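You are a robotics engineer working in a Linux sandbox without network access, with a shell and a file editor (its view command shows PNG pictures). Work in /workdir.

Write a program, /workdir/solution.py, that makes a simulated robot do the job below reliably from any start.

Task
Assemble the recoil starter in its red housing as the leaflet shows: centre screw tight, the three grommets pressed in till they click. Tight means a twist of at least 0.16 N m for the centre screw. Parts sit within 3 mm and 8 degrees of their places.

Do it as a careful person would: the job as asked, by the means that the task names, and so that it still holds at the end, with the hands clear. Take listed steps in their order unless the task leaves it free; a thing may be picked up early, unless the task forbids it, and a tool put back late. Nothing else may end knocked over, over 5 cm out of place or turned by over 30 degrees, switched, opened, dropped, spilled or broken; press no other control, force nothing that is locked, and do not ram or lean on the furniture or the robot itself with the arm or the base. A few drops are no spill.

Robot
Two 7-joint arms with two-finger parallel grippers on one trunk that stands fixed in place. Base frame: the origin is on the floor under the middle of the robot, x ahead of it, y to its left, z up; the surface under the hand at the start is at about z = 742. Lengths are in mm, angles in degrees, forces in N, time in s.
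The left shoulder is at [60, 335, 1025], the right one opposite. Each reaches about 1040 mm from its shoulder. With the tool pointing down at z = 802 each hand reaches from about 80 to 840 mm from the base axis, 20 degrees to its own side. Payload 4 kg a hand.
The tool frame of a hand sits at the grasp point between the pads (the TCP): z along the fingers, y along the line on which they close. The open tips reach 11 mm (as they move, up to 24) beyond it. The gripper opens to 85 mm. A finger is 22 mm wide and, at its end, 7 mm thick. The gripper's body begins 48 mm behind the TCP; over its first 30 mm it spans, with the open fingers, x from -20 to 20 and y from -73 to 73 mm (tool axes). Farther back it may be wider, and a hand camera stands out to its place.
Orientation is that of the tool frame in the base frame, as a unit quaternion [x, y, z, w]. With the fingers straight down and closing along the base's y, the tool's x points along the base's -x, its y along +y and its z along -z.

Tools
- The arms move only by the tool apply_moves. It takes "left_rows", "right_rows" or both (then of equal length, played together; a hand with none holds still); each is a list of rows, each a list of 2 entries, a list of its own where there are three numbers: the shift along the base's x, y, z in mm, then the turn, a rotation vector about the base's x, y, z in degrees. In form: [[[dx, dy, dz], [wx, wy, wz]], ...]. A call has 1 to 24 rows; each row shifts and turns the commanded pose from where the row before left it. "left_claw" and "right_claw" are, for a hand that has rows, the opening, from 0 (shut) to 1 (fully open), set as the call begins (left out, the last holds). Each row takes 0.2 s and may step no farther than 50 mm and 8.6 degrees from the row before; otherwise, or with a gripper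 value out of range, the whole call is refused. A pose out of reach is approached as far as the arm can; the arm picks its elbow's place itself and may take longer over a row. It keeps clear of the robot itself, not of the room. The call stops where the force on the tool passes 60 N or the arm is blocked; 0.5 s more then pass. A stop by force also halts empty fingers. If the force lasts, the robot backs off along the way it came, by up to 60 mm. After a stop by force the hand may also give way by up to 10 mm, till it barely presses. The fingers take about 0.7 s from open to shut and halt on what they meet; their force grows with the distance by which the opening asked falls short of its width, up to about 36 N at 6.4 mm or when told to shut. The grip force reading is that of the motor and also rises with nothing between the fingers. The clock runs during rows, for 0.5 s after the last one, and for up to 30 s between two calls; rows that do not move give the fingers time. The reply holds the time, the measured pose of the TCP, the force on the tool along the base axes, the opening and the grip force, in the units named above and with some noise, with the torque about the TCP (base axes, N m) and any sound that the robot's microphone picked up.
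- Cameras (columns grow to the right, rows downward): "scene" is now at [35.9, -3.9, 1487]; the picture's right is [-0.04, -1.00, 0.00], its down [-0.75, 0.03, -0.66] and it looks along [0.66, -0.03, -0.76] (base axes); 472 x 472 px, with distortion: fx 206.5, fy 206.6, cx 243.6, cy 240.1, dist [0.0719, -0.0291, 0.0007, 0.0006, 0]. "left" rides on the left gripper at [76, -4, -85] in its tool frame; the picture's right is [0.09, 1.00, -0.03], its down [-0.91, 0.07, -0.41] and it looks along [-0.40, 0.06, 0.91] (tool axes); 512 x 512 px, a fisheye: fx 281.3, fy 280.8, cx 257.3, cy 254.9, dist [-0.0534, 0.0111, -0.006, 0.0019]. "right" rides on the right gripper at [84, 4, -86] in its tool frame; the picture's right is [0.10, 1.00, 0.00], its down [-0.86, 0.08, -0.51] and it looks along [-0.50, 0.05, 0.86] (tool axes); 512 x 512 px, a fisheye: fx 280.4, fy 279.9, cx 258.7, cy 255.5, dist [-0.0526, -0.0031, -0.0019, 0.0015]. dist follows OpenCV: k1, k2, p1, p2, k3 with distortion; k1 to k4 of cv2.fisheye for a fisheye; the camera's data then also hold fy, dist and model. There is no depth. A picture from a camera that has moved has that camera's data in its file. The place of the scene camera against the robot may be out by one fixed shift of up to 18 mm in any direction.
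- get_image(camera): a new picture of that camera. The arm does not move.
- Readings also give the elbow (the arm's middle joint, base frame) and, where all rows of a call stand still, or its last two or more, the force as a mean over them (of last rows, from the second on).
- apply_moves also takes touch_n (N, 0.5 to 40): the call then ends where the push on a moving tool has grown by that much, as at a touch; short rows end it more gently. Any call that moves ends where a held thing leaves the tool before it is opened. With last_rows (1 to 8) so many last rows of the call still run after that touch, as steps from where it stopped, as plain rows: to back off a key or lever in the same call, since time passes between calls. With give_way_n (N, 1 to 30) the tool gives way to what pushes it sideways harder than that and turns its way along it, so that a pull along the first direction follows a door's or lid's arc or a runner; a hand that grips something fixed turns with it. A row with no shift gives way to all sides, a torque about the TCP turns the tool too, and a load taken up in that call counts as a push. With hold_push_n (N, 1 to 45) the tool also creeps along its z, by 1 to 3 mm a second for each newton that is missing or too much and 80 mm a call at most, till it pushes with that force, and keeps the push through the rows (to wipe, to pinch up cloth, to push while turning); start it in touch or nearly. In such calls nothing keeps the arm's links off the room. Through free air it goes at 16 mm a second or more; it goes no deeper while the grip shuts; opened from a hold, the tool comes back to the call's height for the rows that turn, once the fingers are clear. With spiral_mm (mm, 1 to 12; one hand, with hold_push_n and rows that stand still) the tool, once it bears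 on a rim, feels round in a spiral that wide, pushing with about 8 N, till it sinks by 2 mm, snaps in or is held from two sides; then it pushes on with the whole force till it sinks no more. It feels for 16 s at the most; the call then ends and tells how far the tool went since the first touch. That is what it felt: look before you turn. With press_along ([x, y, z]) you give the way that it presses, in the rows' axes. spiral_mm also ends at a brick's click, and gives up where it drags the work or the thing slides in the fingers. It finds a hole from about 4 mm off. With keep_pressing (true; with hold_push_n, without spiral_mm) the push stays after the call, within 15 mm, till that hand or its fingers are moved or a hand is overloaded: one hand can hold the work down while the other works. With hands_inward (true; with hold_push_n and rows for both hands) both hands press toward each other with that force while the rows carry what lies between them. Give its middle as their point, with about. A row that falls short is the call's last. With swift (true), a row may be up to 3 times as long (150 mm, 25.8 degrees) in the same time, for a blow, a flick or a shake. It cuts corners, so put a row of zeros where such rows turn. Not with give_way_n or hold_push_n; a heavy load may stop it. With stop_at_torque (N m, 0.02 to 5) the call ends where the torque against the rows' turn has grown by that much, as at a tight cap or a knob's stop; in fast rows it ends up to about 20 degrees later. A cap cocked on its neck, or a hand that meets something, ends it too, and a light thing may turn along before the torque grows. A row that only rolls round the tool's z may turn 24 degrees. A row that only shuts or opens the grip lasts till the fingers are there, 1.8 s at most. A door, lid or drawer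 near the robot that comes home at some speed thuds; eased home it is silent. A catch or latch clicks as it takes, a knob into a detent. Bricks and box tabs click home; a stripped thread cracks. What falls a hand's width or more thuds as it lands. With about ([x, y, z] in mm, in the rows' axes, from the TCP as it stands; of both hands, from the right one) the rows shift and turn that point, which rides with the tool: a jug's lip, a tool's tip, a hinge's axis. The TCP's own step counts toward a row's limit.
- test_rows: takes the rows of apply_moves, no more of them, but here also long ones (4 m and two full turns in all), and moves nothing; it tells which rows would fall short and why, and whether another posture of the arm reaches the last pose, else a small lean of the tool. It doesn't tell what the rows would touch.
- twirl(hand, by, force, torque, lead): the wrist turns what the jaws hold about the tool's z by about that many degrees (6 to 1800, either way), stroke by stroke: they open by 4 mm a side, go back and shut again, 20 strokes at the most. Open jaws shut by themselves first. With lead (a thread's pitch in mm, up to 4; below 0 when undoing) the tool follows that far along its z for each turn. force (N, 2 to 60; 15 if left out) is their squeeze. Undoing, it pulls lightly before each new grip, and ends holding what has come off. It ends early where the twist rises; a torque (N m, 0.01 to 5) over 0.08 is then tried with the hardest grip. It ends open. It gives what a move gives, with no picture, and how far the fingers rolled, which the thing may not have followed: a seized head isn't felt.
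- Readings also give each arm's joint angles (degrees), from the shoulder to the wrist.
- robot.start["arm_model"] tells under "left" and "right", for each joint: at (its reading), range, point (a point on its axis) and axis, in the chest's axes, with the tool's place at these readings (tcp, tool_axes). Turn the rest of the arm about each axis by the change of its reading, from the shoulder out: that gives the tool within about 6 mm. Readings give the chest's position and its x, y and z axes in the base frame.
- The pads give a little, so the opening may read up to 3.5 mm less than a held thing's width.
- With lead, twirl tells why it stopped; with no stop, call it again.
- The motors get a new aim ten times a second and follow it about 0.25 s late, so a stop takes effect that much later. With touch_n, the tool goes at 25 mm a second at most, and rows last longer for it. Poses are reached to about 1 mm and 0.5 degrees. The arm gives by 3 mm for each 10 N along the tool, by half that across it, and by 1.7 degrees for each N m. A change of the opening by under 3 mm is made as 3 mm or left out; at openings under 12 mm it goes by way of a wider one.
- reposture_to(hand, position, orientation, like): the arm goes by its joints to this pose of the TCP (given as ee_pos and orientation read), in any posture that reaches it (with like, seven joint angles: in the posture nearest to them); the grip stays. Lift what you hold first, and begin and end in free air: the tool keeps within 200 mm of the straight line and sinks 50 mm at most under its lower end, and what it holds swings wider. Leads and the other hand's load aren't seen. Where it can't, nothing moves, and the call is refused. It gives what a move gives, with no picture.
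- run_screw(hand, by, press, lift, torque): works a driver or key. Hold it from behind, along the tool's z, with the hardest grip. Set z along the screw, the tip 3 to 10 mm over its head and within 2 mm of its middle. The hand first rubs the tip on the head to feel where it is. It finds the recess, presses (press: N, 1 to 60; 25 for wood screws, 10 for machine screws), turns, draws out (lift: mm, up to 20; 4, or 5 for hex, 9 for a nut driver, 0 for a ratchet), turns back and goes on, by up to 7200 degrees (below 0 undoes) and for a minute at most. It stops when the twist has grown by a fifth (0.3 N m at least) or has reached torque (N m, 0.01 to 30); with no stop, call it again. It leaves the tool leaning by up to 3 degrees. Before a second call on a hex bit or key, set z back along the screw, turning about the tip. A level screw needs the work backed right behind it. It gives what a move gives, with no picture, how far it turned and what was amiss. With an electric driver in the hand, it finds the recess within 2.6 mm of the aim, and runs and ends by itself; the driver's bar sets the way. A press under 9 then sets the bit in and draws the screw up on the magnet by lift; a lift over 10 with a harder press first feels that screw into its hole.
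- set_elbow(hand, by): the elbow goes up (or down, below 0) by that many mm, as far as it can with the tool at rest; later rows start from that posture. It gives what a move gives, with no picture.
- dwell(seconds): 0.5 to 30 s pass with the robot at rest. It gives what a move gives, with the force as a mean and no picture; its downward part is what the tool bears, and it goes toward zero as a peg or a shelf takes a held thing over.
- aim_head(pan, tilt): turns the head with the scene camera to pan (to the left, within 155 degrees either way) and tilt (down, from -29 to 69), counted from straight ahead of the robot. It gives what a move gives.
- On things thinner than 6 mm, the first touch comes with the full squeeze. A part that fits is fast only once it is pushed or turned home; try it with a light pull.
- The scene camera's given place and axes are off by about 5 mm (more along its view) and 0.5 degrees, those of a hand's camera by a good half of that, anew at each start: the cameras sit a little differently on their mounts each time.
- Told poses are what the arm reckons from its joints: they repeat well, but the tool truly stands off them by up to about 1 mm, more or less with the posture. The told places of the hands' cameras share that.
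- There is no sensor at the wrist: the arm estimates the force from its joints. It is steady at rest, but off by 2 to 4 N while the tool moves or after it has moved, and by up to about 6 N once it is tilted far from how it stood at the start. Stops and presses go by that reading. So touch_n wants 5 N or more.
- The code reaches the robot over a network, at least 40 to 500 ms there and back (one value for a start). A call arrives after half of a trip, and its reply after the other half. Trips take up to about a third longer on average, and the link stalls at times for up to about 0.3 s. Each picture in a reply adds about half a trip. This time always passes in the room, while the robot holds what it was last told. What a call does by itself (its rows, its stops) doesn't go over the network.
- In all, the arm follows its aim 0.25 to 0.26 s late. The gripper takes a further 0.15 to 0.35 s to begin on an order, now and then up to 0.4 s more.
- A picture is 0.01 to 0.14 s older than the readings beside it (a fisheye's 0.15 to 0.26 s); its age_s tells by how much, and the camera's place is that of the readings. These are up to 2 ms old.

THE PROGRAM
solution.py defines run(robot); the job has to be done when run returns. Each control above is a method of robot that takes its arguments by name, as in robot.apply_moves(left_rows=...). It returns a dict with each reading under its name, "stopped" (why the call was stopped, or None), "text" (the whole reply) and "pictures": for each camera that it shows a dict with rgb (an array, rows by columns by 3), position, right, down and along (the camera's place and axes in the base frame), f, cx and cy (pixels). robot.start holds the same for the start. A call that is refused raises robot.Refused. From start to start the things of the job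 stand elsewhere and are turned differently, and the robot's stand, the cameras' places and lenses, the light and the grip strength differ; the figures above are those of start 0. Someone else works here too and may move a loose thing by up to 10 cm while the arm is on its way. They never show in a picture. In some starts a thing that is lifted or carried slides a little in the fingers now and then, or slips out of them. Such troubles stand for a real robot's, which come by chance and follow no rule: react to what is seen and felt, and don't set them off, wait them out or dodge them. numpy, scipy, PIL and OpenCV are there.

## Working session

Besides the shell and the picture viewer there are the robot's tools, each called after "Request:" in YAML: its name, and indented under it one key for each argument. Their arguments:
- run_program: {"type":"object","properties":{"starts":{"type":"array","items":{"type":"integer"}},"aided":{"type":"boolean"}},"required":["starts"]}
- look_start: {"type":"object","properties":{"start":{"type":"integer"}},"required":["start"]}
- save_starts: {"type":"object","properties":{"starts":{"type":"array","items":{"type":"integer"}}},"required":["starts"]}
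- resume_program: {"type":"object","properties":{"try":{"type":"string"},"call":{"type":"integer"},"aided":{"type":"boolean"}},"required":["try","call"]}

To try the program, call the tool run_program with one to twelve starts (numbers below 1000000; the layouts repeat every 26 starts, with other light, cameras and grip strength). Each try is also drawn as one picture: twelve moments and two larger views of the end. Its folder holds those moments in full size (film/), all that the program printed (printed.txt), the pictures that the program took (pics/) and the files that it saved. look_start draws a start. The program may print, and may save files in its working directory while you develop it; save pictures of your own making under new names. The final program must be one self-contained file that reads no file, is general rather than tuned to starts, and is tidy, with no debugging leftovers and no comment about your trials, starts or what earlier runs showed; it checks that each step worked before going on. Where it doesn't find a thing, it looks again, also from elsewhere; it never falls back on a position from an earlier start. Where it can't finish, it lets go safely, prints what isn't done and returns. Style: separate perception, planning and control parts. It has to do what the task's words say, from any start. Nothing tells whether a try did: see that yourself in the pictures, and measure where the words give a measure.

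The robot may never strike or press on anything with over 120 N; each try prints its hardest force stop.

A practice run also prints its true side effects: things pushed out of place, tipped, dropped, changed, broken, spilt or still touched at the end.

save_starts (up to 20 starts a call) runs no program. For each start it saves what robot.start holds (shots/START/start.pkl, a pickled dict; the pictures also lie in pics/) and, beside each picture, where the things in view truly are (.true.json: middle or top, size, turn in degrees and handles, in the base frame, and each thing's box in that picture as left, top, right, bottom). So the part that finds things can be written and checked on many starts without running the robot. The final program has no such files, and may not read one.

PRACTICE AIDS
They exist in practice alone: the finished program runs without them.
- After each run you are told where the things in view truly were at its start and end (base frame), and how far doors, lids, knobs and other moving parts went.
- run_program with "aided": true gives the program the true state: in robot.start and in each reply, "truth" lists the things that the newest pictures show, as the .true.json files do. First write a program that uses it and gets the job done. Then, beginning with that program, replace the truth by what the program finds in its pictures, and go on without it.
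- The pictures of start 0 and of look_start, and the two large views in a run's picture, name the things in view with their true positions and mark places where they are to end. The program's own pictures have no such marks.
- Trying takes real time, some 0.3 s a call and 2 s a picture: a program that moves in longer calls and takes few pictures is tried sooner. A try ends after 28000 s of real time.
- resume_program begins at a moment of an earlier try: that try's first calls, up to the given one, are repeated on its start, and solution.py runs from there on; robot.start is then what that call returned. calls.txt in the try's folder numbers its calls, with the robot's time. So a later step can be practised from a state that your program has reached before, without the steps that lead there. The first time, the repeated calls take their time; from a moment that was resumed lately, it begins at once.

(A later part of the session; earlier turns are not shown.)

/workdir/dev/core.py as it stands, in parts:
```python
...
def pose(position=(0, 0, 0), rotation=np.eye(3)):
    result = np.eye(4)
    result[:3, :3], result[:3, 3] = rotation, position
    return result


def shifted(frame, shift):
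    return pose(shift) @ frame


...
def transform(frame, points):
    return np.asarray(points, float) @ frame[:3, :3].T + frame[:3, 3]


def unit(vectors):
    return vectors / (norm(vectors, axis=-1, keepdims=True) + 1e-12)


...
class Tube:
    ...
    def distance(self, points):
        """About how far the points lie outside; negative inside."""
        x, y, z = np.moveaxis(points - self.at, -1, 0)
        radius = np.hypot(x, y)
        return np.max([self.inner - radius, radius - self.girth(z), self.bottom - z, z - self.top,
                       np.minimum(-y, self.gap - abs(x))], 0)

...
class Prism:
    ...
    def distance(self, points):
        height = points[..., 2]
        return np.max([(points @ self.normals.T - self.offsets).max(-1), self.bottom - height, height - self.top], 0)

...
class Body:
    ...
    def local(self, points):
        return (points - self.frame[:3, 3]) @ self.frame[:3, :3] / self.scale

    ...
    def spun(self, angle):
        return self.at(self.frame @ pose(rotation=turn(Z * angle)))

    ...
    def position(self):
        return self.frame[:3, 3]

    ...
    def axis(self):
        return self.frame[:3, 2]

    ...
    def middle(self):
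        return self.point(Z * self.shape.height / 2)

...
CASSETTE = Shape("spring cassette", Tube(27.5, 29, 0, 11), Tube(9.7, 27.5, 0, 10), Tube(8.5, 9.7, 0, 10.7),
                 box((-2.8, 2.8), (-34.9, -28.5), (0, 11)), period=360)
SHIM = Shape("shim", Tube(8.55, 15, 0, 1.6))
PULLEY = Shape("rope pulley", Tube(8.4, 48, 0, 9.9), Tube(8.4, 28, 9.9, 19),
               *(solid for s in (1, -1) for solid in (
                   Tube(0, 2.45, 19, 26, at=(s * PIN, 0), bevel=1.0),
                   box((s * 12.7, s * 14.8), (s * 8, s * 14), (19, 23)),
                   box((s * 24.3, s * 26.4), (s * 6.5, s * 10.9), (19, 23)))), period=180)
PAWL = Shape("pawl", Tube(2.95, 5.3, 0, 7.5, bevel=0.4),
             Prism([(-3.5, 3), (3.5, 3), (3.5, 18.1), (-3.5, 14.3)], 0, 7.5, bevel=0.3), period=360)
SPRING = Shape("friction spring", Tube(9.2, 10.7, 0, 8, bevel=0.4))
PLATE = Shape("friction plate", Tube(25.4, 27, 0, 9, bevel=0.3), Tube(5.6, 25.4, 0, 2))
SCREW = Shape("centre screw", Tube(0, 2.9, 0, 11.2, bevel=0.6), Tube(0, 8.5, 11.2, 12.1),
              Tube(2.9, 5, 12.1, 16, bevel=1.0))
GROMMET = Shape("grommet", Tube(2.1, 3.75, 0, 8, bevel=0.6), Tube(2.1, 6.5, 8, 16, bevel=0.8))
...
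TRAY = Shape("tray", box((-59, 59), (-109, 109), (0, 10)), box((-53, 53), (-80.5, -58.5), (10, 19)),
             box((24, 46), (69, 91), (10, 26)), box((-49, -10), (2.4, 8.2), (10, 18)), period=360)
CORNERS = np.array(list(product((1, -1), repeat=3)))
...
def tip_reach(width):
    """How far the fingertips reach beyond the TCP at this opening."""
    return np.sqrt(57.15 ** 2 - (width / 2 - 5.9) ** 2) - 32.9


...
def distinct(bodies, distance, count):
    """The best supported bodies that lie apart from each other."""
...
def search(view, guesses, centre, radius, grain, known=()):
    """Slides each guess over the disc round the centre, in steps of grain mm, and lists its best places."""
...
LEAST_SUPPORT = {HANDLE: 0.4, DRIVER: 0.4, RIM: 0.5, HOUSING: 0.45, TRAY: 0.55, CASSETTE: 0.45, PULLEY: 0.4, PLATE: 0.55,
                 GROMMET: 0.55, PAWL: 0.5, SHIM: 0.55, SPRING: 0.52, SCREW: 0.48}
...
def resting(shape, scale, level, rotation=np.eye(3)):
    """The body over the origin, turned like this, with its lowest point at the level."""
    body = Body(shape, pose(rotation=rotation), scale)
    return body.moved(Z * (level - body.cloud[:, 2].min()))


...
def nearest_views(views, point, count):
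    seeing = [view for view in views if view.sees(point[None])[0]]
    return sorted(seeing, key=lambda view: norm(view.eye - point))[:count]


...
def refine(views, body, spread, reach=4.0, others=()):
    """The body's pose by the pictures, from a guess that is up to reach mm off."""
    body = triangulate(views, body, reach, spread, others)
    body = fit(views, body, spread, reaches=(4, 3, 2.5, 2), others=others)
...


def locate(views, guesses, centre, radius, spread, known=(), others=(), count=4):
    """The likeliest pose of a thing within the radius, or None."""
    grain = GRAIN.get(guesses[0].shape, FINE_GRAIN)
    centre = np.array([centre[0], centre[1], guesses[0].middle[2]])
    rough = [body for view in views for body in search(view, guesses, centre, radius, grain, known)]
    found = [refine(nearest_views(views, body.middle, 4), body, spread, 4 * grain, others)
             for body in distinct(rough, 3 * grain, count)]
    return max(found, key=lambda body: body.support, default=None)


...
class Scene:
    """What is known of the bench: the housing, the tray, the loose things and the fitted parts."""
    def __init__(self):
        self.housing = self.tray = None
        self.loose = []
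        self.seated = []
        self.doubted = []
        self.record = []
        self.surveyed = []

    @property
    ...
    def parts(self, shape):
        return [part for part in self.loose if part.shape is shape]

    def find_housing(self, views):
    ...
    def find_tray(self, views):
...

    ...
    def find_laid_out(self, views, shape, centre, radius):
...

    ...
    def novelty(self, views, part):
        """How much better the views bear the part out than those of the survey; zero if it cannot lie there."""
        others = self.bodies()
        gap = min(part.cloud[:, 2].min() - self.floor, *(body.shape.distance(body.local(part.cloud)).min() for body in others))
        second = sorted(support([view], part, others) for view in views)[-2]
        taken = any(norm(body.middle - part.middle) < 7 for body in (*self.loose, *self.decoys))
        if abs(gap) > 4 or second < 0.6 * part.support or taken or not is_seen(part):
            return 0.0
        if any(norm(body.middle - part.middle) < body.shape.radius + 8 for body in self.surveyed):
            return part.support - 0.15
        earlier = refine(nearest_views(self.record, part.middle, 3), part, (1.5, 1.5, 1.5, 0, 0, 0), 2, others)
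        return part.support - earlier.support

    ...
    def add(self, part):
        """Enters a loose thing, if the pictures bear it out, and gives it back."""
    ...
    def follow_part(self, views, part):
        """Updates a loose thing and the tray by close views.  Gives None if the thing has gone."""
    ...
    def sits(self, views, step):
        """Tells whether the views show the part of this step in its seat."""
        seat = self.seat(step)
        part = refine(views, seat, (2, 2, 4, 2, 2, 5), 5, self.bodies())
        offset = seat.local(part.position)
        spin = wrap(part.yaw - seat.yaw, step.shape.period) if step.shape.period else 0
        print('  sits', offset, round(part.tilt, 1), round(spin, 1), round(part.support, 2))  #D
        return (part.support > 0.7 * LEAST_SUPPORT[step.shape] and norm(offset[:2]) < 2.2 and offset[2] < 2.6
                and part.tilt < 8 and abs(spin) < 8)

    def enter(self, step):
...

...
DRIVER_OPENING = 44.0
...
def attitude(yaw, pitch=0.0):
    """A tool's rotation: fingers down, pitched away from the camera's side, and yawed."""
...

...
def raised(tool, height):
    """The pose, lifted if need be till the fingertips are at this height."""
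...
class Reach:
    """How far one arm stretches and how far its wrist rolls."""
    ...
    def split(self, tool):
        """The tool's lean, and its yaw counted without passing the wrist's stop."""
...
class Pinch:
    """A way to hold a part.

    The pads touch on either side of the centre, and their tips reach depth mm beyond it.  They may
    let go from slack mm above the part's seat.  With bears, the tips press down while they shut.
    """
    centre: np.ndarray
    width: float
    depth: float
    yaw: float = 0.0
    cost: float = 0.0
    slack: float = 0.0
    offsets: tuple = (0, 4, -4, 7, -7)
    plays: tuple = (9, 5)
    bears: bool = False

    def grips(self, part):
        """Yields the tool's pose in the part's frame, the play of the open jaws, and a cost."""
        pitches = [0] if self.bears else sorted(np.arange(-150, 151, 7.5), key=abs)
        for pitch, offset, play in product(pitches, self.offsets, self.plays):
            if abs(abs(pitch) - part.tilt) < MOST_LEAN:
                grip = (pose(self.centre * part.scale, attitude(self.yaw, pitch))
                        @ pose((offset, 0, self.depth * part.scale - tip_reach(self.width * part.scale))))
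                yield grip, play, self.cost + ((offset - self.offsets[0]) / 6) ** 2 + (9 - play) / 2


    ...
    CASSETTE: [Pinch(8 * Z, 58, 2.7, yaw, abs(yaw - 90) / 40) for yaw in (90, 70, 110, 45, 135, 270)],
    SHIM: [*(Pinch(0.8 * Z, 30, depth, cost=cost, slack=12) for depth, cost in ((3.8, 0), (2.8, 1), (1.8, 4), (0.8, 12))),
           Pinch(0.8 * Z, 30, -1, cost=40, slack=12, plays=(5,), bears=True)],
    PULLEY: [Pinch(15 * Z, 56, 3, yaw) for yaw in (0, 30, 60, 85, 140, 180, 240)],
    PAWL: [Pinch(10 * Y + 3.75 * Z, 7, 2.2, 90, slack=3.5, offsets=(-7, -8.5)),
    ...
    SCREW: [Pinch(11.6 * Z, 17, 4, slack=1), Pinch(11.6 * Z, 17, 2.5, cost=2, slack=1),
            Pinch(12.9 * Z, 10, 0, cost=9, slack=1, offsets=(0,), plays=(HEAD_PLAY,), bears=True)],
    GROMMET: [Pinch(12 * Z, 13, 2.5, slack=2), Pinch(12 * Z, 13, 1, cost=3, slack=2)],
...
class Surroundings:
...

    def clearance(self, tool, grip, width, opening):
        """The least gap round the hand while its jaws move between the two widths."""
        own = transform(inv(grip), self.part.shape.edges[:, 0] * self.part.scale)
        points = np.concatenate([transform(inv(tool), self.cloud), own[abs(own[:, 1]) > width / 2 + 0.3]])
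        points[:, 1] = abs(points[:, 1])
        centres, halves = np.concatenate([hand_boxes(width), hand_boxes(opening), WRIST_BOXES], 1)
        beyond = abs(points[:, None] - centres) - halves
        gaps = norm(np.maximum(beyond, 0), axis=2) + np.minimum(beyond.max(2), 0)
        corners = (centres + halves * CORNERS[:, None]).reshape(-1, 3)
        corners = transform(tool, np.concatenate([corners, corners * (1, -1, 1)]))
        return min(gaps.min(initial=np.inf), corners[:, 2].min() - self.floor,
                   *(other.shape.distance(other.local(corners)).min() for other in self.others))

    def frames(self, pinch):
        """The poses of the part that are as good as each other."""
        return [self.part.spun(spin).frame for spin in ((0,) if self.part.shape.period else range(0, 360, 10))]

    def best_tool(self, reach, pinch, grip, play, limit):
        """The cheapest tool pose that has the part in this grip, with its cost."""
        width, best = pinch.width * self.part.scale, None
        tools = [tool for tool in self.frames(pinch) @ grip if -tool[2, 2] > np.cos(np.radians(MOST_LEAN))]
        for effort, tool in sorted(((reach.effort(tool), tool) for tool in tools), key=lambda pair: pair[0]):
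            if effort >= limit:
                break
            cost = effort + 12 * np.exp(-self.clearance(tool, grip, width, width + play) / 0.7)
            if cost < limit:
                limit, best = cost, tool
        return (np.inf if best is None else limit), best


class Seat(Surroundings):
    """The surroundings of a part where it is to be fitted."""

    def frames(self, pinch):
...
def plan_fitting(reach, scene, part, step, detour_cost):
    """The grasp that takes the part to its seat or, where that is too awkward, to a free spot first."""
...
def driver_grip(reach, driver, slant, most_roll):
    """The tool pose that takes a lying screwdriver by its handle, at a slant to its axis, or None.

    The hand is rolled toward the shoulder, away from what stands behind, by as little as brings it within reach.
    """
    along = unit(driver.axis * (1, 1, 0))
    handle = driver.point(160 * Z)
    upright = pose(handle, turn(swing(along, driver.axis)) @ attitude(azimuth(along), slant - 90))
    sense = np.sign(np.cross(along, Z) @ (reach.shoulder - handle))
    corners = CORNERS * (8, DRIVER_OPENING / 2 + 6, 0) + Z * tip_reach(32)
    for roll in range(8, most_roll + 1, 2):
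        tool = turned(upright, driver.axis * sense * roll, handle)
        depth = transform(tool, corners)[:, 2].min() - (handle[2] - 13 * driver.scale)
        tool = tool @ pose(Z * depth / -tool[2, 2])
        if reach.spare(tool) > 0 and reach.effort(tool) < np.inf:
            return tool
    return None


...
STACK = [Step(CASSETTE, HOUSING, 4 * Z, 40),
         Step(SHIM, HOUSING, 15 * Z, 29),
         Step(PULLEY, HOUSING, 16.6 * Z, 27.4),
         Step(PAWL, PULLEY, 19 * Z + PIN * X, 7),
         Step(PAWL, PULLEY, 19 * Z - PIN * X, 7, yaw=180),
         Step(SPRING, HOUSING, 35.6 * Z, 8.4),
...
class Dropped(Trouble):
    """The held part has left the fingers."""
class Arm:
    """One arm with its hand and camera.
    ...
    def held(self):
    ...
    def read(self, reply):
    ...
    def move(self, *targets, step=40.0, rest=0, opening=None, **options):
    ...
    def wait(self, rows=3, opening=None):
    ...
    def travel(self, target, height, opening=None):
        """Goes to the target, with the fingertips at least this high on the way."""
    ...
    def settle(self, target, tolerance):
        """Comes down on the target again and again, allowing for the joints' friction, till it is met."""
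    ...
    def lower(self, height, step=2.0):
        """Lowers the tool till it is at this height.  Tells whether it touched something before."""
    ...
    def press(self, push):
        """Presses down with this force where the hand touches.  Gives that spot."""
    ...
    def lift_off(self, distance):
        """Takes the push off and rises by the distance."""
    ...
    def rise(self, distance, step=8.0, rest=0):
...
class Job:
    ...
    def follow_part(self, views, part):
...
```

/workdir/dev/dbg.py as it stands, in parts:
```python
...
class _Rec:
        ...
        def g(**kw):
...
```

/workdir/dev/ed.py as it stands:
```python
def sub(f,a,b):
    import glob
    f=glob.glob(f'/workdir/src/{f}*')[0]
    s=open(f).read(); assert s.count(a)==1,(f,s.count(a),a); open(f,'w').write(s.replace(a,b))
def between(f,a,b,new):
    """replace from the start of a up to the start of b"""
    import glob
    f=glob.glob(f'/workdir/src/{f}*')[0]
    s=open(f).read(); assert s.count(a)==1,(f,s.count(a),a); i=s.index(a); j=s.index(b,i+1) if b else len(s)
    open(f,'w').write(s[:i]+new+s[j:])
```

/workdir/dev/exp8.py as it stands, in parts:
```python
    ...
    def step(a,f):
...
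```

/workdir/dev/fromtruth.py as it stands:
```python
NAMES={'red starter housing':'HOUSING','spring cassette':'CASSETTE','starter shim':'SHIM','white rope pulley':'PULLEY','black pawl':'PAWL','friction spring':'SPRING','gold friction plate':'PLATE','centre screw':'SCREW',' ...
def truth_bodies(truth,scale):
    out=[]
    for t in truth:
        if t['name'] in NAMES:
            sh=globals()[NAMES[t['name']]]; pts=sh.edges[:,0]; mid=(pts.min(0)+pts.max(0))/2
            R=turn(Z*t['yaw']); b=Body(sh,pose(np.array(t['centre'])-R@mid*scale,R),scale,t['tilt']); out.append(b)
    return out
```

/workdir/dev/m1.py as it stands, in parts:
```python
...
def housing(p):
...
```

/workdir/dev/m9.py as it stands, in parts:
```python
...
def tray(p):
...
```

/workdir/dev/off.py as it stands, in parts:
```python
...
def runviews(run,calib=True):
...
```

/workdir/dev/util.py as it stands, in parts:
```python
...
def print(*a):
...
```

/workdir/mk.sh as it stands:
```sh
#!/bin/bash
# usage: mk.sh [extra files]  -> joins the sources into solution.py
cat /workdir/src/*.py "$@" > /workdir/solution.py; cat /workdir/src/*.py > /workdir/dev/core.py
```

```bash
cd /workdir && cat > /tmp/e.py <<'E'
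from ed import *
sub('30',"""    plays: tuple = (9, 5)
""","""    pitches: tuple = tuple(sorted(np.arange(-150, 151, 7.5), key=abs))
    plays: tuple = (9, 5)
""")
sub('30',"""        pitches = [0] if self.bears else sorted(np.arange(-150, 151, 7.5), key=abs)
        for pitch, offset, play in product(pitches,""","""        for pitch, offset, play in product(self.pitches,""")
sub('30',"+ (9 - play) / 2","+ (self.plays[0] - play) / 2")
between('30',"    SHIM: [*(Pinch","    PULLEY: [Pinch",'''    SHIM: [*(Pinch(0.8 * Z, 30, depth, cost=cost, slack=12, offsets=(0, 4, -4, 7, -7, 9, -9))
             for depth, cost in ((3.8, 0), (2.8, 2), (1.8, 12))),
           *(Pinch(0.8 * Z, 30, -1, cost=30, slack=12, offsets=(-11 * side,), pitches=(25 * side, 35 * side),
                   plays=(12, 8), bears=True) for side in (1, -1))],
''')
sub('30',"Pinch(12.9 * Z, 10, 0, cost=9, slack=1, offsets=(0,), plays","Pinch(12.9 * Z, 10, 0, cost=12, slack=1, offsets=(0,), pitches=(0,), plays")
sub('30',"""    corners = CORNERS * (8, DRIVER_OPENING / 2 + 6, 0) + Z * tip_reach(32)""","""    corners = CORNERS * (8, DRIVER_OPENING / 2 + 6, 0) + Z * tip_reach(DRIVER_OPENING)""")
E
./py /tmp/e.py; ./mk.sh; cat >> dev/off.py <<'E'
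def survey_scene(run):
    import core,re
    V,log=runviews(run); txt=open(f'/workdir/runs/{run}/dbg.txt').read()
    marks=[(m[0],int(m[1])) for m in re.findall(r'== (.*) (\d+)',txt)]
    k0=max([k for n,k in marks if 'find the' in n],default=0); vs=[V[i] for i in V if i>k0][:9]
    p=getattr(core,'print',print); core.print=lambda *a:None
    sc=Scene(); sc.find_housing(vs[:6]); sc.find_tray(vs[3:6])
    for s in (PULLEY,CASSETTE,PLATE): sc.find_laid_out(vs[:3],s,sc.housing.position+180*Y,330)
    for s in (*[GROMMET]*3,PAWL,PAWL,SHIM,SPRING,SCREW): sc.find_laid_out(vs[6:],s,sc.tray.position,130)
    sc.record,sc.surveyed=vs,list(sc.loose); core.print=p
    return sc,V,log,marks
E
cat > /tmp/t.py <<'E'
from off import *
import core
core.print=lambda *a:None
R=attitude(0,25); print('low side',max((1,-1),key=lambda s:-(R@(s*X))[2]))
for run in sys.argv[1:]:
    sc,V,log,marks=survey_scene(run); k=[k for n,k in marks if 'shim' in n][0]
    part=sc.follow_part([V[i] for i in V if i>k][:2],sc.parts(SHIM)[0]); sc.enter(STACK[0])
    for side in ('right','left'):
        r=Reach(log[0][2],side); t0=time.time(); g=plan_fitting(r,sc,part,STACK[1],35)
        print(run,side,sc.tray.local(part.middle).round(),(part.axis@sc.tray.frame[:3,:3]).round(2),round(g.cost,1),*([np.round(np.hstack(r.split(t))[[0,1,3]]) for t in (g.pick,g.place)]+[(transform(inv(g.pick),part.middle)-Z*tip_reach(g.width)).round(1),g.bears] if g.pick is not None else []),round(time.time()-t0))
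E
(./py /tmp/t.py 026_start0 026_start1 & ./py /tmp/t.py 026_start2 026_start3; wait)
```

```text
low side 1
026_start2 right [-11.   6.  14.] [ 0.34 -0.    0.94] 10.8 [  5.  -2. -90.] [ -3. -15. -11.] [-9.   0.  -2.8] False 23
026_start2 left [-11.   6.  14.] [ 0.34 -0.    0.94] 11.5 [-3. -2. 90.] [-4. 22.  9.] [-7.   0.  -2.8] False 20
026_start3 right [-25.   1.  18.] [ 0.01 -0.53  0.85] 15.0 [-3. -2. -1.] [ 27.  12. -66.] [-9.   0.  -3.5] False 21
026_start3 left [-25.   1.  18.] [ 0.01 -0.53  0.85] 16.0 [ -3. -10.  -1.] [-18.  13.  54.] [-9.   0.  -2.6] False 19
low side 1
026_start0 right [-16.   3.  14.] [ 0.38 -0.11  0.92] 7.6 [   0.   -1. -110.] [ -3. -22.  -7.] [ 0.   0.  -2.8] False 18
026_start0 left [-16.   3.  14.] [ 0.38 -0.11  0.92] 8.9 [ 0. -1. 70.] [-18.  14.  53.] [ 4.   0.  -2.8] False 9
026_start1 right [-34.  -0.  16.] [-0.08 -0.41  0.91] 21.3 [-3.  5. -1.] [  7.  29. -14.] [-9.   0.  -3.7] False 41
026_start1 left [-34.  -0.  16.] [-0.08 -0.41  0.91] 21.3 [-3.  5. -1.] [-3. 30.  6.] [-9.   0.  -3.7] False 32
```

```bash
cd /workdir && cat > /tmp/t.py <<'E'
from off import *
import core
core.print=lambda *a:None
V,log=runviews('026_start0'); vs=list(V.values())
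for v in (vs[:6],vs[6:12]):
    sc=Scene(); sc.find_housing(v); views=v[3:]
    guesses = [resting(TRAY, sc.housing.scale, sc.floor).spun(yaw) for yaw in range(0, 360, 5)]
    c=np.append(sc.housing.position[:2],guesses[0].middle[2])
    rough = [body for view in views for body in search(view, guesses, c, 330, 4, [sc.housing])]
    for b in distinct(rough,12,6):
        f=refine(nearest_views(views, b.middle, 4), b, (10, 10, 2, 0, 0, 5), 16); g=refine(views,f,(10,10,2,0,0,5),8)
        print(b.position.round(),round(b.yaw),round(b.support,2),'|',f.position.round(1),round(f.yaw,1),round(f.support,2),'|',g.position.round(1),round(g.yaw,1),round(g.support,2))
E
./py /tmp/t.py
cat > /tmp/p.py <<'E'
from off import *
import core,cProfile,pstats
core.print=lambda *a:None
sc,V,log,marks=survey_scene('026_start1'); part=sc.parts(SHIM)[0]; sc.enter(STACK[0]); r=Reach(log[0][2],'right')
cProfile.run('plan_fitting(r,sc,part,STACK[1],35)','/tmp/prof'); pstats.Stats('/tmp/prof').sort_stats('cumtime').print_stats(9)
E
./py /tmp/p.py | tail -14 | cut -c1-130
```

```text
[ 634. -149.  743.] 80 0.39 | [ 631.  -148.1  735.9] 81.3 0.2 | [ 627.2 -146.6  738.3] 82.3 0.18
[ 626. -145.  743.] -100 0.37 | [ 624.  -141.8  744.1] -98.3 0.34 | [ 622.8 -145.5  742.8] -96.1 0.67
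[ 602. -141.  743.] -100 0.33 | [ 610.6 -145.7  737.3] -98.3 0.16 | [ 617.1 -144.9  742.1] -96.3 0.31
[ 626. -137.  743.] -90 0.31 | [ 624.2 -147.5  743.5] -92.4 0.28 | [ 622.8 -145.5  742.8] -96.1 0.67
[ 522. -285.  743.] 80 0.31 | [ 515.9 -275.1  744.7] 79.6 0.14 | [ 514.9 -275.5  743.3] 79.8 0.17
[ 650. -149.  743.] -95 0.3 | [ 651.6 -148.   742.8] -96.5 0.22 | [ 651.6 -147.9  742.9] -96.5 0.23
[ 626. -149.  743.] -95 0.36 | [ 622.4 -146.1  742.9] -96.2 0.68 | [ 622.4 -146.1  742.9] -96.2 0.68
[ 650. -149.  743.] -95 0.32 | [ 647.2 -148.9  743.2] -96.3 0.23 | [ 653.1 -149.5  743.3] -96.2 0.26
[ 618. -145.  743.] 80 0.32 | [ 624.4 -145.9  741.2] 80.5 0.18 | [ 623.5 -145.3  741.3] 81.6 0.21
[ 570. -141.  743.] -90 0.28 | [ 577.9 -143.7  748.2] -91.1 0.08 | [ 589.  -144.2  747.3] -91.3 0.11
[ 566. -285.  743.] 80 0.27 | [ 561.  -284.5  743.9] 81.3 0.21 | [ 561.1 -284.5  743.9] 81.3 0.21
[ 574. -153.  743.] -85 0.27 | [ 570.4 -156.7  739.6] -84.7 0.09 | [ 565.6 -156.5  739.2] -85.0 0.11
   List reduced from 123 to 9 due to restriction <9>

   ncalls  tottime  percall  cumtime  percall filename:lineno(function)
        1    0.000    0.000   22.094   22.094 {built-in method builtins.exec}
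        1    0.000    0.000   22.094   22.094 <string>:1(<module>)
        1    0.000    0.000   22.094   22.094 /workdir/dev/core.py:1225(plan_fitting)
        1    0.007    0.007   22.091   22.091 /workdir/dev/core.py:1208(plan_grasp)
      674    0.122    0.000   21.914    0.033 /workdir/dev/core.py:1167(best_tool)
     8156    2.217    0.000   18.230    0.002 /workdir/dev/core.py:1150(clearance)
    89692    0.124    0.000    8.618    0.000 /workdir/dev/core.py:1161(<genexpr>)
    81562    0.229    0.000    7.858    0.000 /workdir/dev/core.py:213(distance)
   531352    7.434    0.000    7.434    0.000 {method 'reduce' of 'numpy.ufunc' objects}
```

```bash
cd /workdir && cat > /tmp/e.py <<'E'
from ed import *
between('25',"    found = [refine(nearest_views(views, body.middle, 4), body, spread, 4 * grain, others)","    return max(found, key=lambda body: body.support, default=None)",'''    found = distinct(rough, 3 * grain, count)
    for reach in (4 * grain, 2 * grain):
        found = [refine(nearest_views(views, body.middle, 4), body, spread, reach, others) for body in found]
''')
sub('30','''    def clearance(self, tool, grip, width, opening):
        """The least gap round the hand while its jaws move between the two widths."""''','''    def gaps(self, tool, grip, width, opening):
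        """Yields the gaps that are left round the hand while its jaws move between the two widths."""''')
between('30',"        gaps = norm(np.maximum(beyond","    def frames(self, pinch):\n        \"\"\"The poses",'''        yield (norm(np.maximum(beyond, 0), axis=2) + np.minimum(beyond.max(2), 0)).min(initial=np.inf)
        corners = (centres + halves * CORNERS[:, None]).reshape(-1, 3)
        corners = transform(tool, np.concatenate([corners, corners * (1, -1, 1)]))
        yield corners[:, 2].min() - self.floor
        yield from (other.shape.distance(other.local(corners)).min() for other in self.others)

''')
sub('30',"""            cost = effort + 12 * np.exp(-self.clearance(tool, grip, width, width + play) / 0.7)
            if cost < limit:
                limit, best = cost, tool
""","""            cost = effort
            for gap in self.gaps(tool, grip, width, width + play):
                cost = max(cost, effort + 12 * np.exp(-gap / 0.7))
                if cost >= limit:
                    break
            else:
                limit, best = cost, tool
""")
sub('25',"""        self.surveyed = []
""","""        self.housing_record = []
        self.surveyed = []
""")
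sub('25',"""        earlier = refine(nearest_views(self.record, part.middle, 3), part""","""        inside = norm((part.middle - self.housing.position)[:2]) < 60
        record = inside and self.housing_record or self.record
        earlier = refine(nearest_views(record, part.middle, 3), part""")
sub('25',"""        return (part.support > 0.7 * LEAST_SUPPORT[step.shape] and norm(offset[:2]) < 2.2 and offset[2] < 2.6
                and part.tilt < 8 and abs(spin) < 8)
""","""        sitting = (part.support > 0.7 * LEAST_SUPPORT[step.shape] and norm(offset[:2]) < 2.2 and offset[2] < 2.6
                   and part.tilt < 8 and abs(spin) < 8)
        if sitting:
            self.housing_record = views
        return sitting
""")
E
./py /tmp/e.py
cat > dev/inj.py <<'E'

class Inj(Job):
    ONLY=None
    def __init__(s,robot):
        super().__init__(robot); s.done=set(); s.rng=np.random.default_rng(int(robot.start['left_ee_pos'][0]*10)); s.robot=robot
    def insert(s,step):
        if id(step) not in s.done and (s.ONLY is None or step.shape in s.ONLY):
            s.done.add(id(step)); arm=s.arm
            f=max(0,s.rng.uniform(-0.5,0.55)); a=raised(arm.aim,s.clear_height-15*(f==0)); d=(s.scene.housing.position-a[:3,3])*(1,1,0)
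            arm.travel(shifted(a,f*d),0)
            arm.move(shifted(arm.aim,30*unit(d)+10*Z),step=10,rest=3,opening=arm.width+12); s.last_seen=arm.held.middle; arm.load=None
            raise Dropped('TEST')
        super().insert(step)
    def attempt(s,name,action,*a):
        if action.__name__ in('run_down','tighten','return_driver','press_grommet'): return True
        if not super().attempt(name,action,*a):
            print('FAILED',); s.scene.enter(a[0])
        return True
_p=print
def print(*a):
    if 'TEST' in str(a[0]): a=('  test drop',)
    if str(a[0]).startswith('Trying to fit'): a=(a[0][14:],)
    _p(*a)
def run(robot): Inj(robot).run()
E
./mk.sh dev/util.py dev/inj.py dev/dbg.py; ./py /tmp/p.py | grep plan_fitting
```

```text
        1    0.000    0.000   13.086   13.086 /workdir/dev/core.py:1236(plan_fitting)
```

Request:
run_program:
  starts: [8,9,10,11]
  aided: true

```text
start 8: the program ran to its end; ended at 2124 s after 817 calls; force stops 0; side effects: none; picture: runs/028_start8/film.png
truly, at the start (base frame, mm): red starter housing middle [562.0, 25.0, 753.0], turned -91.0 degrees; spring cassette middle [480.0, 181.0, 736.0], turned -66.0 degrees; starter shim middle [580.0, -123.0, 745.0], turned -87.0 degrees; white rope pulley middle [641.0, 181.0, 743.0], turned -92.0 degrees; black pawl middle [685.0, -107.0, 744.0], turned -2.0 degrees; black pawl middle [629.0, -127.0, 744.0], turned 9.0 degrees; friction spring middle [612.0, -187.0, 744.0], turned -91.0 degrees; gold friction plate middle [488.0, 260.0, 735.0], turned -100.0 degrees; centre screw middle [646.0, -179.0, 748.0], turned -91.0 degrees; rubber grommet middle [524.0, -106.0, 749.0], turned -91.0 degrees; rubber grommet middle [504.0, -135.0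, 748.0], turned -103.0 degrees; rubber grommet middle [501.0, -182.0, 748.0], turned -97.0 degrees; orange ring nut middle [551.0, -355.0, 742.0], turned -84.0 degrees; iron impeller middle [463.0, -471.0, 744.0], turned -39.0 degrees; red neck ring middle [611.0, -445.0, 734.0]; grey hose tail middle [730.0, -451.0, 753.0], turned -41.0 degrees
truly, at the end (base frame, mm): red starter housing middle [610.0, 81.0, 753.0], turned -89.0 degrees; starter shim middle [653.0, 32.0, 732.0], turned 64.0 degrees; white rope pulley middle [603.0, 81.0, 758.0], turned -88.0 degrees; black pawl middle [610.0, 62.0, 767.0], turned -88.0 degrees; black pawl middle [623.0, -57.0, 735.0], turned 133.0 degrees; gold friction plate middle [603.0, 80.0, 778.0], turned -99.0 degrees; centre screw middle [603.0, 80.0, 778.0], turned -143.0 degrees; rubber grommet middle [567.0, 54.0, 761.0], turned 179.0 degrees; rubber grommet middle [663.0, 82.0, 759.0], turned -131.0 degrees; rubber grommet middle [572.0, 132.0, 759.0], turned -122.0 degrees; iron impeller middle [463.0, -471.0, 744.0], turned -39.0 degrees; orange ring nut middle [551.0, -355.0, 742.0], turned -84.0 degrees; new filter middle [499.0, 514.0, 755.0], turned -124.0 degrees; red neck ring middle [611.0, -445.0, 734.0]; cream diffuser middle [486.0, -626.0, 756.0], turned -117.0 degrees; scrap tray middle [697.0, 428.0, 745.0], turned -111.0 degrees
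the spring cassette: the fingers met something over the spring cassette.
the spring cassette: the spring cassette slipped out of the fingers.
the shim: the fingers missed the shim.
the shim: the fingers met something over the shim.
the shim: the fingers met something over the shim.
the shim: the shim slipped out of the fingers.
FAILED
the pawl: the pawl cannot be gripped as it lies.
the pawl: the pawl cannot be gripped as it lies.
the pawl: the pawl cannot be gripped as it lies.
the pawl: the pawl is no longer where it was.
the pawl: the pawl cannot be gripped as it lies.
FAILED
grommet 3: the grommet is no longer where it was.
grommet 3: the grommet cannot be gripped as it lies.
grommet 3: the grommet is no longer where it was.
grommet 3: the grommet cannot be gripped as it lies.
FAILED
The starter is assembled.

start 9: the program ran to its end; ended at 2301 s after 826 calls; force stops 0; side effects: none; picture: runs/028_start9/film.png
truly, at the start (base frame, mm): red starter housing middle [613.0, 41.0, 770.0], turned -89.0 degrees; spring cassette middle [493.0, 175.0, 753.0], turned -37.0 degrees; starter shim middle [624.0, -88.0, 763.0], turned -81.0 degrees; white rope pulley middle [665.0, 212.0, 760.0], turned -116.0 degrees; black pawl middle [696.0, -63.0, 761.0], turned 3.0 degrees; black pawl middle [636.0, -123.0, 761.0], turned 142.0 degrees; friction spring middle [652.0, -53.0, 761.0], turned -96.0 degrees; gold friction plate middle [569.0, 344.0, 752.0], turned -75.0 degrees; centre screw middle [700.0, -129.0, 769.0], turned -88.0 degrees; rubber grommet middle [535.0, -56.0, 765.0], turned -75.0 degrees; rubber grommet middle [538.0, -87.0, 765.0], turned -94.0 degrees; rubber grommet middle [544.0, -146.0, 766.0], turned -89.0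 degrees; scrap tray middle [693.0, 441.0, 762.0], turned -110.0 degrees; orange ring nut middle [625.0, -309.0, 759.0], turned -68.0 degrees; cross screwdriver middle [768.0, 162.0, 762.0], turned -88.0 degrees; new filter middle [539.0, 600.0, 776.0], turned -83.0 degrees
truly, at the end (base frame, mm): red starter housing middle [614.0, 41.0, 770.0], turned -89.0 degrees; starter shim middle [695.0, -25.0, 749.0], turned 143.0 degrees; white rope pulley middle [606.0, 41.0, 774.0], turned -87.0 degrees; black pawl middle [613.0, 23.0, 784.0], turned -87.0 degrees; black pawl middle [648.0, -100.0, 761.0], turned 127.0 degrees; gold friction plate middle [607.0, 41.0, 794.0], turned -136.0 degrees; centre screw middle [607.0, 41.0, 794.0], turned -71.0 degrees; rubber grommet middle [665.0, 41.0, 776.0], turned -86.0 degrees; rubber grommet middle [577.0, 91.0, 776.0], turned -37.0 degrees; rubber grommet middle [674.0, -20.0, 754.0], turned 20.0 degrees; iron impeller middle [514.0, -416.0, 761.0], turned -119.0 degrees; orange ring nut middle [625.0, -309.0, 759.0], turned -68.0 degrees; red neck ring middle [629.0, -386.0, 751.0]; new filter middle [539.0, 600.0, 776.0], turned -83.0 degrees; cream diffuser middle [522.0, -605.0, 773.0], turned -72.0 degrees; scrap tray middle [693.0, 441.0, 762.0], turned -110.0 degrees
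the shim: the fingers missed the shim.
the shim: the fingers missed the shim.
the shim: the fingers missed the shim.
the shim: the fingers missed the shim.
FAILED
the pawl: the fingers met something over the pawl.
the pawl: the fingers met something over the pawl.
the pawl: the fingers met something over the pawl.
the pawl: the pawl cannot be gripped as it lies.
the pawl: the pawl cannot be gripped as it lies.
FAILED
the friction plate: the friction plate slipped out of the fingers.
the centre screw: the centre screw cannot be gripped as it lies.
grommet 3: the grommet is no longer where it was.
grommet 3: the grommet is no longer where it was.
grommet 3: the grommet is no longer where it was.
grommet 3: the grommet slipped out of the fingers.
FAILED
The starter is assembled.

start 10: the program ran to its end; ended at 2723 s after 826 calls; force stops 0; side effects: none; picture: runs/028_start10/film.png
truly, at the start (base frame, mm): red starter housing middle [590.0, 68.0, 759.0], turned -99.0 degrees; spring cassette middle [515.0, 190.0, 742.0], turned -51.0 degrees; starter shim middle [589.0, -69.0, 751.0], turned -93.0 degrees; white rope pulley middle [655.0, 229.0, 749.0], turned -95.0 degrees; black pawl middle [661.0, -66.0, 750.0], turned -8.0 degrees; black pawl middle [627.0, -59.0, 750.0], turned -8.0 degrees; friction spring middle [593.0, -116.0, 750.0], turned -89.0 degrees; gold friction plate middle [590.0, 342.0, 741.0], turned -81.0 degrees; centre screw middle [673.0, -114.0, 754.0], turned -81.0 degrees; rubber grommet middle [549.0, -52.0, 754.0], turned -90.0 degrees; rubber grommet middle [515.0, -106.0, 754.0], turned -85.0 degrees; rubber grommet middle [536.0, -141.0, 755.0], turned -88.0 degrees; orange ring nut middle [577.0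, -298.0, 747.0], turned -33.0 degrees; new filter middle [455.0, 500.0, 763.0], turned -111.0 degrees; red neck ring middle [671.0, -409.0, 739.0]; cross screwdriver middle [730.0, 78.0, 751.0], turned -89.0 degrees
truly, at the end (base frame, mm): red starter housing middle [591.0, 74.0, 758.0], turned -97.0 degrees; starter shim middle [616.0, -27.0, 737.0], turned -114.0 degrees; white rope pulley middle [584.0, 75.0, 763.0], turned -96.0 degrees; black pawl middle [588.0, 56.0, 773.0], turned -98.0 degrees; black pawl middle [451.0, 20.0, 741.0], turned -91.0 degrees; gold friction plate middle [584.0, 75.0, 783.0], turned -96.0 degrees; centre screw middle [638.0, -51.0, 751.0], turned -100.0 degrees; rubber grommet middle [643.0, 68.0, 765.0], turned -112.0 degrees; rubber grommet middle [561.0, 130.0, 765.0], turned -13.0 degrees; rubber grommet middle [648.0, -131.0, 754.0], turned 153.0 degrees; new filter middle [455.0, 500.0, 763.0], turned -111.0 degrees; iron impeller middle [500.0, -472.0, 750.0], turned -59.0 degrees; orange ring nut middle [577.0, -298.0, 747.0], turned -33.0 degrees; cream diffuser middle [527.0, -573.0, 762.0], turned -81.0 degrees; red neck ring middle [671.0, -409.0, 739.0]; blue pump casing middle [679.0, -531.0, 771.0], turned -68.0 degrees
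the shim: the fingers missed the shim.
the shim: the fingers missed the shim.
the shim: the fingers missed the shim.
the shim: the fingers missed the shim.
FAILED
the pawl: the pawl cannot be gripped as it lies.
the pawl: the pawl cannot be gripped as it lies.
the pawl: the pawl cannot be gripped as it lies.
the pawl: the pawl was not found.
the pawl: the pawl cannot be gripped as it lies.
FAILED
the centre screw: the centre screw cannot be gripped as it lies.
the centre screw: the centre screw cannot be gripped as it lies.
the centre screw: the centre screw cannot be gripped as it lies.
the centre screw: the centre screw is no longer where it was.
FAILED
grommet 3: the grommet cannot be gripped as it lies.
grommet 3: the grommet is no longer where it was.
grommet 3: the fingers met something over the grommet.
grommet 3: the fingers met something over the grommet.
FAILED
The starter is assembled.

start 11: the program ran to its end; ended at 2652 s after 910 calls; force stops 0; side effects: none; picture: runs/028_start11/film.png
truly, at the start (base frame, mm): red starter housing middle [607.0, 2.0, 766.0], turned -87.0 degrees; spring cassette middle [539.0, 158.0, 748.0], turned -65.0 degrees; starter shim middle [619.0, -122.0, 760.0], turned -88.0 degrees; white rope pulley middle [709.0, 184.0, 756.0], turned -126.0 degrees; black pawl middle [674.0, -90.0, 757.0], turned 16.0 degrees; black pawl middle [649.0, -94.0, 757.0], turned -3.0 degrees; friction spring middle [668.0, -151.0, 757.0], turned -104.0 degrees; gold friction plate middle [582.0, 299.0, 747.0], turned -75.0 degrees; centre screw middle [683.0, -157.0, 761.0], turned -92.0 degrees; rubber grommet middle [526.0, -103.0, 761.0], turned -87.0 degrees; rubber grommet middle [565.0, -132.0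, 762.0], turned -74.0 degrees; rubber grommet middle [534.0, -189.0, 762.0], turned -93.0 degrees; orange ring nut middle [579.0, -362.0, 753.0], turned -48.0 degrees; new filter middle [551.0, 433.0, 768.0], turned -89.0 degrees; iron impeller middle [487.0, -464.0, 756.0], turned -39.0 degrees; red neck ring middle [624.0, -477.0, 746.0]
truly, at the end (base frame, mm): red starter housing middle [600.0, 5.0, 766.0], turned -92.0 degrees; starter shim middle [639.0, -54.0, 744.0], turned 98.0 degrees; white rope pulley middle [593.0, 5.0, 771.0], turned -92.0 degrees; black pawl middle [587.0, 25.0, 781.0], turned 94.0 degrees; black pawl middle [599.0, -15.0, 781.0], turned -96.0 degrees; gold friction plate middle [592.0, 5.0, 792.0], turned -75.0 degrees; centre screw middle [684.0, -158.0, 761.0], turned -94.0 degrees; rubber grommet middle [562.0, 60.0, 772.0], turned -156.0 degrees; rubber grommet middle [655.0, 3.0, 772.0], turned -75.0 degrees; rubber grommet middle [514.0, -191.0, 759.0], turned 162.0 degrees; new filter middle [551.0, 433.0, 768.0], turned -89.0 degrees; iron impeller middle [487.0, -464.0, 756.0], turned -39.0 degrees; orange ring nut middle [579.0, -362.0, 753.0], turned -48.0 degrees; cream diffuser middle [502.0, -589.0, 767.0], turned -69.0 degrees; red neck ring middle [624.0, -477.0, 746.0]; scrap tray middle [729.0, 430.0, 758.0], turned -103.0 degrees
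the spring cassette: the spring cassette is no longer where it was.
the shim: the fingers missed the shim.
the shim: the fingers met something over the shim.
the shim: the fingers met something over the shim.
the shim: the fingers missed the shim.
FAILED
the pawl: the pawl slipped out of the fingers.
the centre screw: the centre screw is no longer where it was.
the centre screw: the centre screw cannot be gripped as it lies.
the centre screw: the centre screw cannot be gripped as it lies.
the centre screw: the centre screw cannot be gripped as it lies.
the centre screw: the centre screw cannot be gripped as it lies.
FAILED
grommet 3: the grommet is no longer where it was.
grommet 3: the grommet cannot be gripped as it lies.
grommet 3: the grommet cannot be gripped as it lies.
grommet 3: the grommet does not go in.
FAILED
The starter is assembled.
```

```bash
cd /workdir; cat > dev/sec.sh <<'E'
#!/bin/bash
# sec.sh RUN name : the debug lines of the tasks whose name matches
awk -v n="$2" '/^==/{p=($0~n)} p' /workdir/runs/$1/dbg.txt | grep -v "^  housing\|^  in hand\|^  load\|^  pulley" | sed 's/  */ /g; s/\. / /g; s/\.\]/]/g; s/False/F/g' | cut -c1-${3:-125}
E
chmod +x dev/sec.sh; dev/sec.sh 028_start9 shim 90 | sed -n 7,22p;  dev/sec.sh 028_start10 shim 90 | sed -n 7,22p; for s in 8 11; do dev/sec.sh 028_start$s shim 90 | grep "grasp\|down\|width" | tail -n +4| tr '\n' ';'; echo; done
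```

```text
== fit the shim 96
 stray (669, -28, 748, 0, 0.86, 0.86) (605, 39, 752, 0, 0.0, 0.0) (552, -66, 768, 0, 0.23,
 see shim [669.3 -27.7 747.5] 0 0 0.86
 see shim [668.2 -26.1 749.6] 9 0 0.93
 grasp right 19.8 [ 1 1 -60] [-0 -7 0] [-4.6 8 -2.2] 9 F
 down F [-0.3 -0.7 0.1]
 width -28.3
the shim: the fingers missed the shim.
== fit the shim 114
 stray (669, -27, 749, 0, 0.9, 0.9) (625, 31, 751, 65, 0.73, 0.0) (610, 22, 753, 50, 0.66,
 see shim [668.8 -27.2 748.1] 0 0 0.9
 see shim [668.1 -26.2 748.4] 8 0 0.89
 grasp right 44.6 [ 29 -14 -109] [ 16 20 -40] [3.5 9.5 6.6] 12 F
 down True [ 0.3 0.1 -0.6]
 width -28.3
the shim: the fingers missed the shim.
== fit the shim 94
 stray (603, -21, 737, 0, 0.96, 0.95) (582, 69, 741, 0, 0.0, 0.0) (530, -66, 756, 0, 0.22,
 see shim [602.7 -21.4 736.1] 0 0 0.96
 see shim [602 -21 737.2] 8 0 0.94
 grasp right 35.9 [-17 1 -90] [ 0 -25 1] [ -0 -10 6.6] 12 F
 down True [ 1 0.7 -3.5]
 width -28.6
the shim: the fingers missed the shim.
== fit the shim 117
 stray (602, -21, 737, 0, 0.96, 0.96) (597, 64, 745, 25, 0.59, 0.0) (531, -65, 755, 0, 0.2
 see shim [602.4 -21.1 736.1] 0 0 0.96
 see shim [602.2 -21.6 736 ] 1 0 0.9
 grasp right 41.7 [ 20 17 -50] [ 16 19 -40] [-6.5 7.7 6.6] 12 F
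 down True [ 0.5 -0.1 -2.2]
 width -28.6
the shim: the fingers missed the shim.
 grasp right 41.1 [ 6 -32 10] [ 5 -29 10] [ 1.9 0.3 -2.5] 5 F; down True [-0.1 0.8 9.1]; grasp right 33.1 [-10 -27 -20] [ 5 -29 10] [-1.6 0.6 -4.6] 5 F; down True [ 0.1 -0.3 8.7]; grasp right 38.5 [-14 23 30] [ 19 16 -50] [-8.6 -5 6.5] 12 F; down True [-0.6 -0.1 -3.1]; width -1.3; grasp right 37.7 [ -0 -24 0] [ 4 -24 10] [ 9.9 -0 6.5] 12 F; down True [-0.2 0.5 -3.2]; width -1.3;
 grasp right 14.9 [ 24 26 -64] [ -3 -22 -8] [-2.4 0.9 -3.3] 9 F; down True [-2 -0.5 -1.8]; width -30.4; grasp right 46.4 [ 34 8 -76] [ 26 24 -48] [ 7.2 -4.2 7.8] 8 F; down True [-0.3 -0.5 14.2]; grasp right 53.5 [ 36 5 -80] [ 26 24 -48] [-1.4 8.2 7.8] 12 F; down True [ 0.3 0.2 14.3]; grasp right 55.9 [ 22 6 -70] [ 12 23 -28] [-3.2 8.9 6.3] 12 F; down True [-0.1 -0.6 -2.6]; width -30.4;
```

```bash
cd /workdir && grep "find hous" runs/028_start{8,9,10,11}/dbg.txt runs/026_start3/dbg.txt | cut -c1-90; ./py dev/lg.py 028_start10 109 116 | cut -c1-130;  ./py dev/rel.py 028_start10 shim 109 116; ./py dev/lg.py 028_start10 130 137 | cut -c1-130; ./py dev/rel.py 028_start10 shim 130 137; echo; ./py dev/lg.py 027_start3 42 52 | cut -c1-130
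```

```text
runs/028_start8/dbg.txt:  find housing [554.2  24.5 731.7] 0.963 0.73
runs/028_start8/dbg.txt:  find housing [600.4  79.8 731.4] 0.963 0.74
runs/028_start9/dbg.txt:  find housing [605.5  39.8 747.6] 0.942 0.71
runs/028_start10/dbg.txt:  find housing [581.4  69.  737.1] 0.953 0.69
runs/028_start11/dbg.txt:  find housing [598.7   1.1 742.8] 1.013 0.75
runs/028_start11/dbg.txt:  find housing [591.2   6.5 742.8] 1.013 0.75
runs/026_start3/dbg.txt:  find housing [668.9  36.9 748.6] 0.929 0.7
109 r 6 [ 0.  0. -6.] [ 0. -0.  0.] {} [602.1 -24.4 778.6] [-0.3 -1.   1.4] 40.8 []
110 r 11 [  0.    0.  -18.9] [ 0. -0.  0.] {'touch_n': 6.0} [602.7 -24.  761.5] [-1.2 -1.6  5. ] 40.8 []
111 r 2 [ 0.   0.  -1.8] [ 0. -0.  0.] {'touch_n': 6.0} [602.9 -24.  761.2] [-0.9 -1.9  7.4] 41.3 []
112 r 2 [ 0.   0.  -1.5] [ 0. -0.  0.] {'touch_n': 6.0} [603.1 -24.  761.2] [-1.3 -2.2  8.8] 41.3 []
113 r 6 [0. 0. 0.] [ 0.  0. -0.] {'claw': 0.0} [604.1 -22.2 762.6] [-0.2 -0.9  9.5] 0.0 []
114 get_image right
115 r 5 [0. 0. 0.] [ 0.  0. -0.] {'claw': 0.08} [604.6 -21.8 764. ] [-0.7 -2.1  2.9] 7.7 []
113 r 384.9 z 763 [ 8.4  1.  24.2] -51 180 0.0 17.0 
115 r 388.8 z 764 [10.2 -0.5 25.2] -50 180 7.7 0.0 
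130 r 6 [ 0.  0. -6.] [-0. -0. -0.] {} [603.4 -21.8 777.9] [-1.  -2.1  1.6] 40.3 []
131 r 1 [-0.5 -0.3  5.9] [ 0.  0. -0.] {} [602.7 -22.6 784.8] [-1.5 -3.  -1.4] 40.3 []
132 r 6 [ 0.  0. -6.] [-0. -0. -0.] {} [602.9 -22.2 778.1] [-0.9 -1.9  0.7] 40.3 []
133 r 11 [  0.    0.  -19.4] [-0. -0.  0.] {'touch_n': 6.0} [603.1 -22.5 761.6] [-3.  -2.4  5.3] 40.3 []
134 r 3 [ 0.   0.  -2.9] [-0. -0.  0.] {'touch_n': 6.0} [603.2 -22.3 761.5] [-4.1 -3.1  8.5] 40.8 []
135 r 6 [0. 0. 0.] [0. 0. 0.] {'claw': 0.0} [605.2 -22.8 762.8] [-2.5 -3.6  9.1] 0.0 []
136 get_image right
130 r 471.0 z 778 [-16.4  -0.4  37.5] -90 180 40.3 0.0 
131 r 472.2 z 785 [-19.3   0.7  43.8] -90 180 40.3 0.1 
132 r 474.4 z 778 [-16.5   0.2  37.7] -90 180 40.3 0.1 
133 r 477.5 z 762 [-9.   0.1 23. ] -90 180 40.3 0.8 
134 r 479.1 z 762 [-9.1 -0.1 22.8] -90 180 40.8 1.0 
135 r 481.6 z 763 [12.5  0.7 34.7] -86 180 0.0 18.8 

42 r 7 [ 2.3  0.7 -9.9] [  6.3 -18.1   0.2] {'claw': 0.47} [741.2 -22.9 790.2] [ 0.3 -0.1 -0.5] 40.5 []
43 r 1 [ 0.  0. -2.] [ 0.  0. -0.] {} [741.1 -22.8 787.7] [0.3 0.3 0.3] 40.5 []
44 r 6 [ 0.  0. -6.] [ 0. -0. -0.] {} [741.1 -23.1 782.2] [-0.1  1.   0. ] 40.5 []
45 r 10 [  0.    0.  -12.1] [-0.  0. -0.] {'touch_n': 6.0} [741.4 -23.3 773.6] [-1.8 -0.8  3.5] 40.5 []
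46 r 4 [ 0.   0.  -3.5] [-0.  0. -0.] {'touch_n': 6.0} [741.2 -23.3 773.6] [-0.6 -0.4  1.4] 40.5 ['in row 4 (right hand): the forc
47 r 3 [ 0.  0. -2.] [-0.  0. -0.] {} [741.4 -23.2 773.6] [-1.  -0.6  3.2] 40.5 []
48 r 2 [-0.1 -0.1 -1.4] [-0.  0.  0.] {} [741.4 -23.2 773.6] [-2.2 -1.3  5.8] 40.5 []
49 r 6 [0. 0. 0.] [ 0.  0. -0.] {'claw': 0.0} [742.3 -22.7 774.9] [ 0.2 -0.5  5.1] 26.5 []
50 r 4 [0.  0.  8.5] [-0.  0. -0.] {} [741.2 -23.2 778.4] [ 0.9 -0.3 -1.5] 26.5 []
51 r 2 [0.  0.  2.5] [-0.  0. -0.] {} [741.4 -23.2 780.6] [ 0.3  0.  -1.7] 26.5 []
```

```bash
cd /workdir && cat > dev/exp10.py <<'E'

def run(robot):
    arm=Arm(robot,'right'); S=0.953; home=np.array([602,-21,737.]); rng=np.random.default_rng(1)
    def shim():
        r=robot.get_image(camera='right'); t=[t for t in r['truth'] if 'shim' in t['name']]
        return (np.array(t[0]['centre'],float),t[0]['tilt']) if t else (None,None)
    res={}
    for rep in range(3):
      for kind,pitch,play,push in (('wall',45,7,7),('wall',30,7,7),('wall',45,7,16),('dia',45,8,7),('dia',45,8,18),('dia',12,5,0),('dia',0,5,0),('wall',45,7,0)):
        c,_=shim()
        if c is None: arm.travel(pose(home+90*Z,attitude(0)),0,60); c,_=shim()
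        c[2]=home[2]; yaw=-90+rng.uniform(-15,15); R=attitude(yaw,-pitch)
        W=(30 if kind=='dia' else 6.45)*S; p=c+(0 if kind=='dia' else 11.8*S)*(R@Y)
        tool=pose(p,R)@pose((11 if pitch>12 else 9 if pitch else 0,0,-tip_reach(W)))
        arm.travel(shifted(tool,14*Z),0,W+play); arm.settle(shifted(tool,6*Z),0.6)
        t=arm.lower(tool[2,3]-6,step=1.5)
        if push: arm.press(push)
        else: arm.move(shifted(arm.aim,Z*max(arm.push-1,0)/2),rest=1)
        arm.wait(6,0); w=arm.width
        arm.lift_off(8)
        for d in (1,-1): arm.move(shifted(arm.aim,d*40*Z),step=20)
        s,tl=shim(); ok=arm.width>W-3.5
        res.setdefault((kind,pitch,push),[]).append((round(float(w-W),1),int(ok),tl))
        if ok and s is not None: arm.move(shifted(arm.aim,home-s+1.5*Z),step=4,rest=1)
        arm.wait(5,W+play); arm.rise(25); arm.wait(4,60)
    for k,v in res.items(): _b.print(*k,*v)
E
./mk.sh dev/util.py dev/exp10.py dev/dbg.py; sed -n 124,129p runs/028_start10/calls.txt
```

```text
124 438.6 s apply_moves
125 439.0 s get_image
126 441.5 s apply_moves
127 441.9 s get_image
128 467.6 s apply_moves
129 468.7 s apply_moves
```

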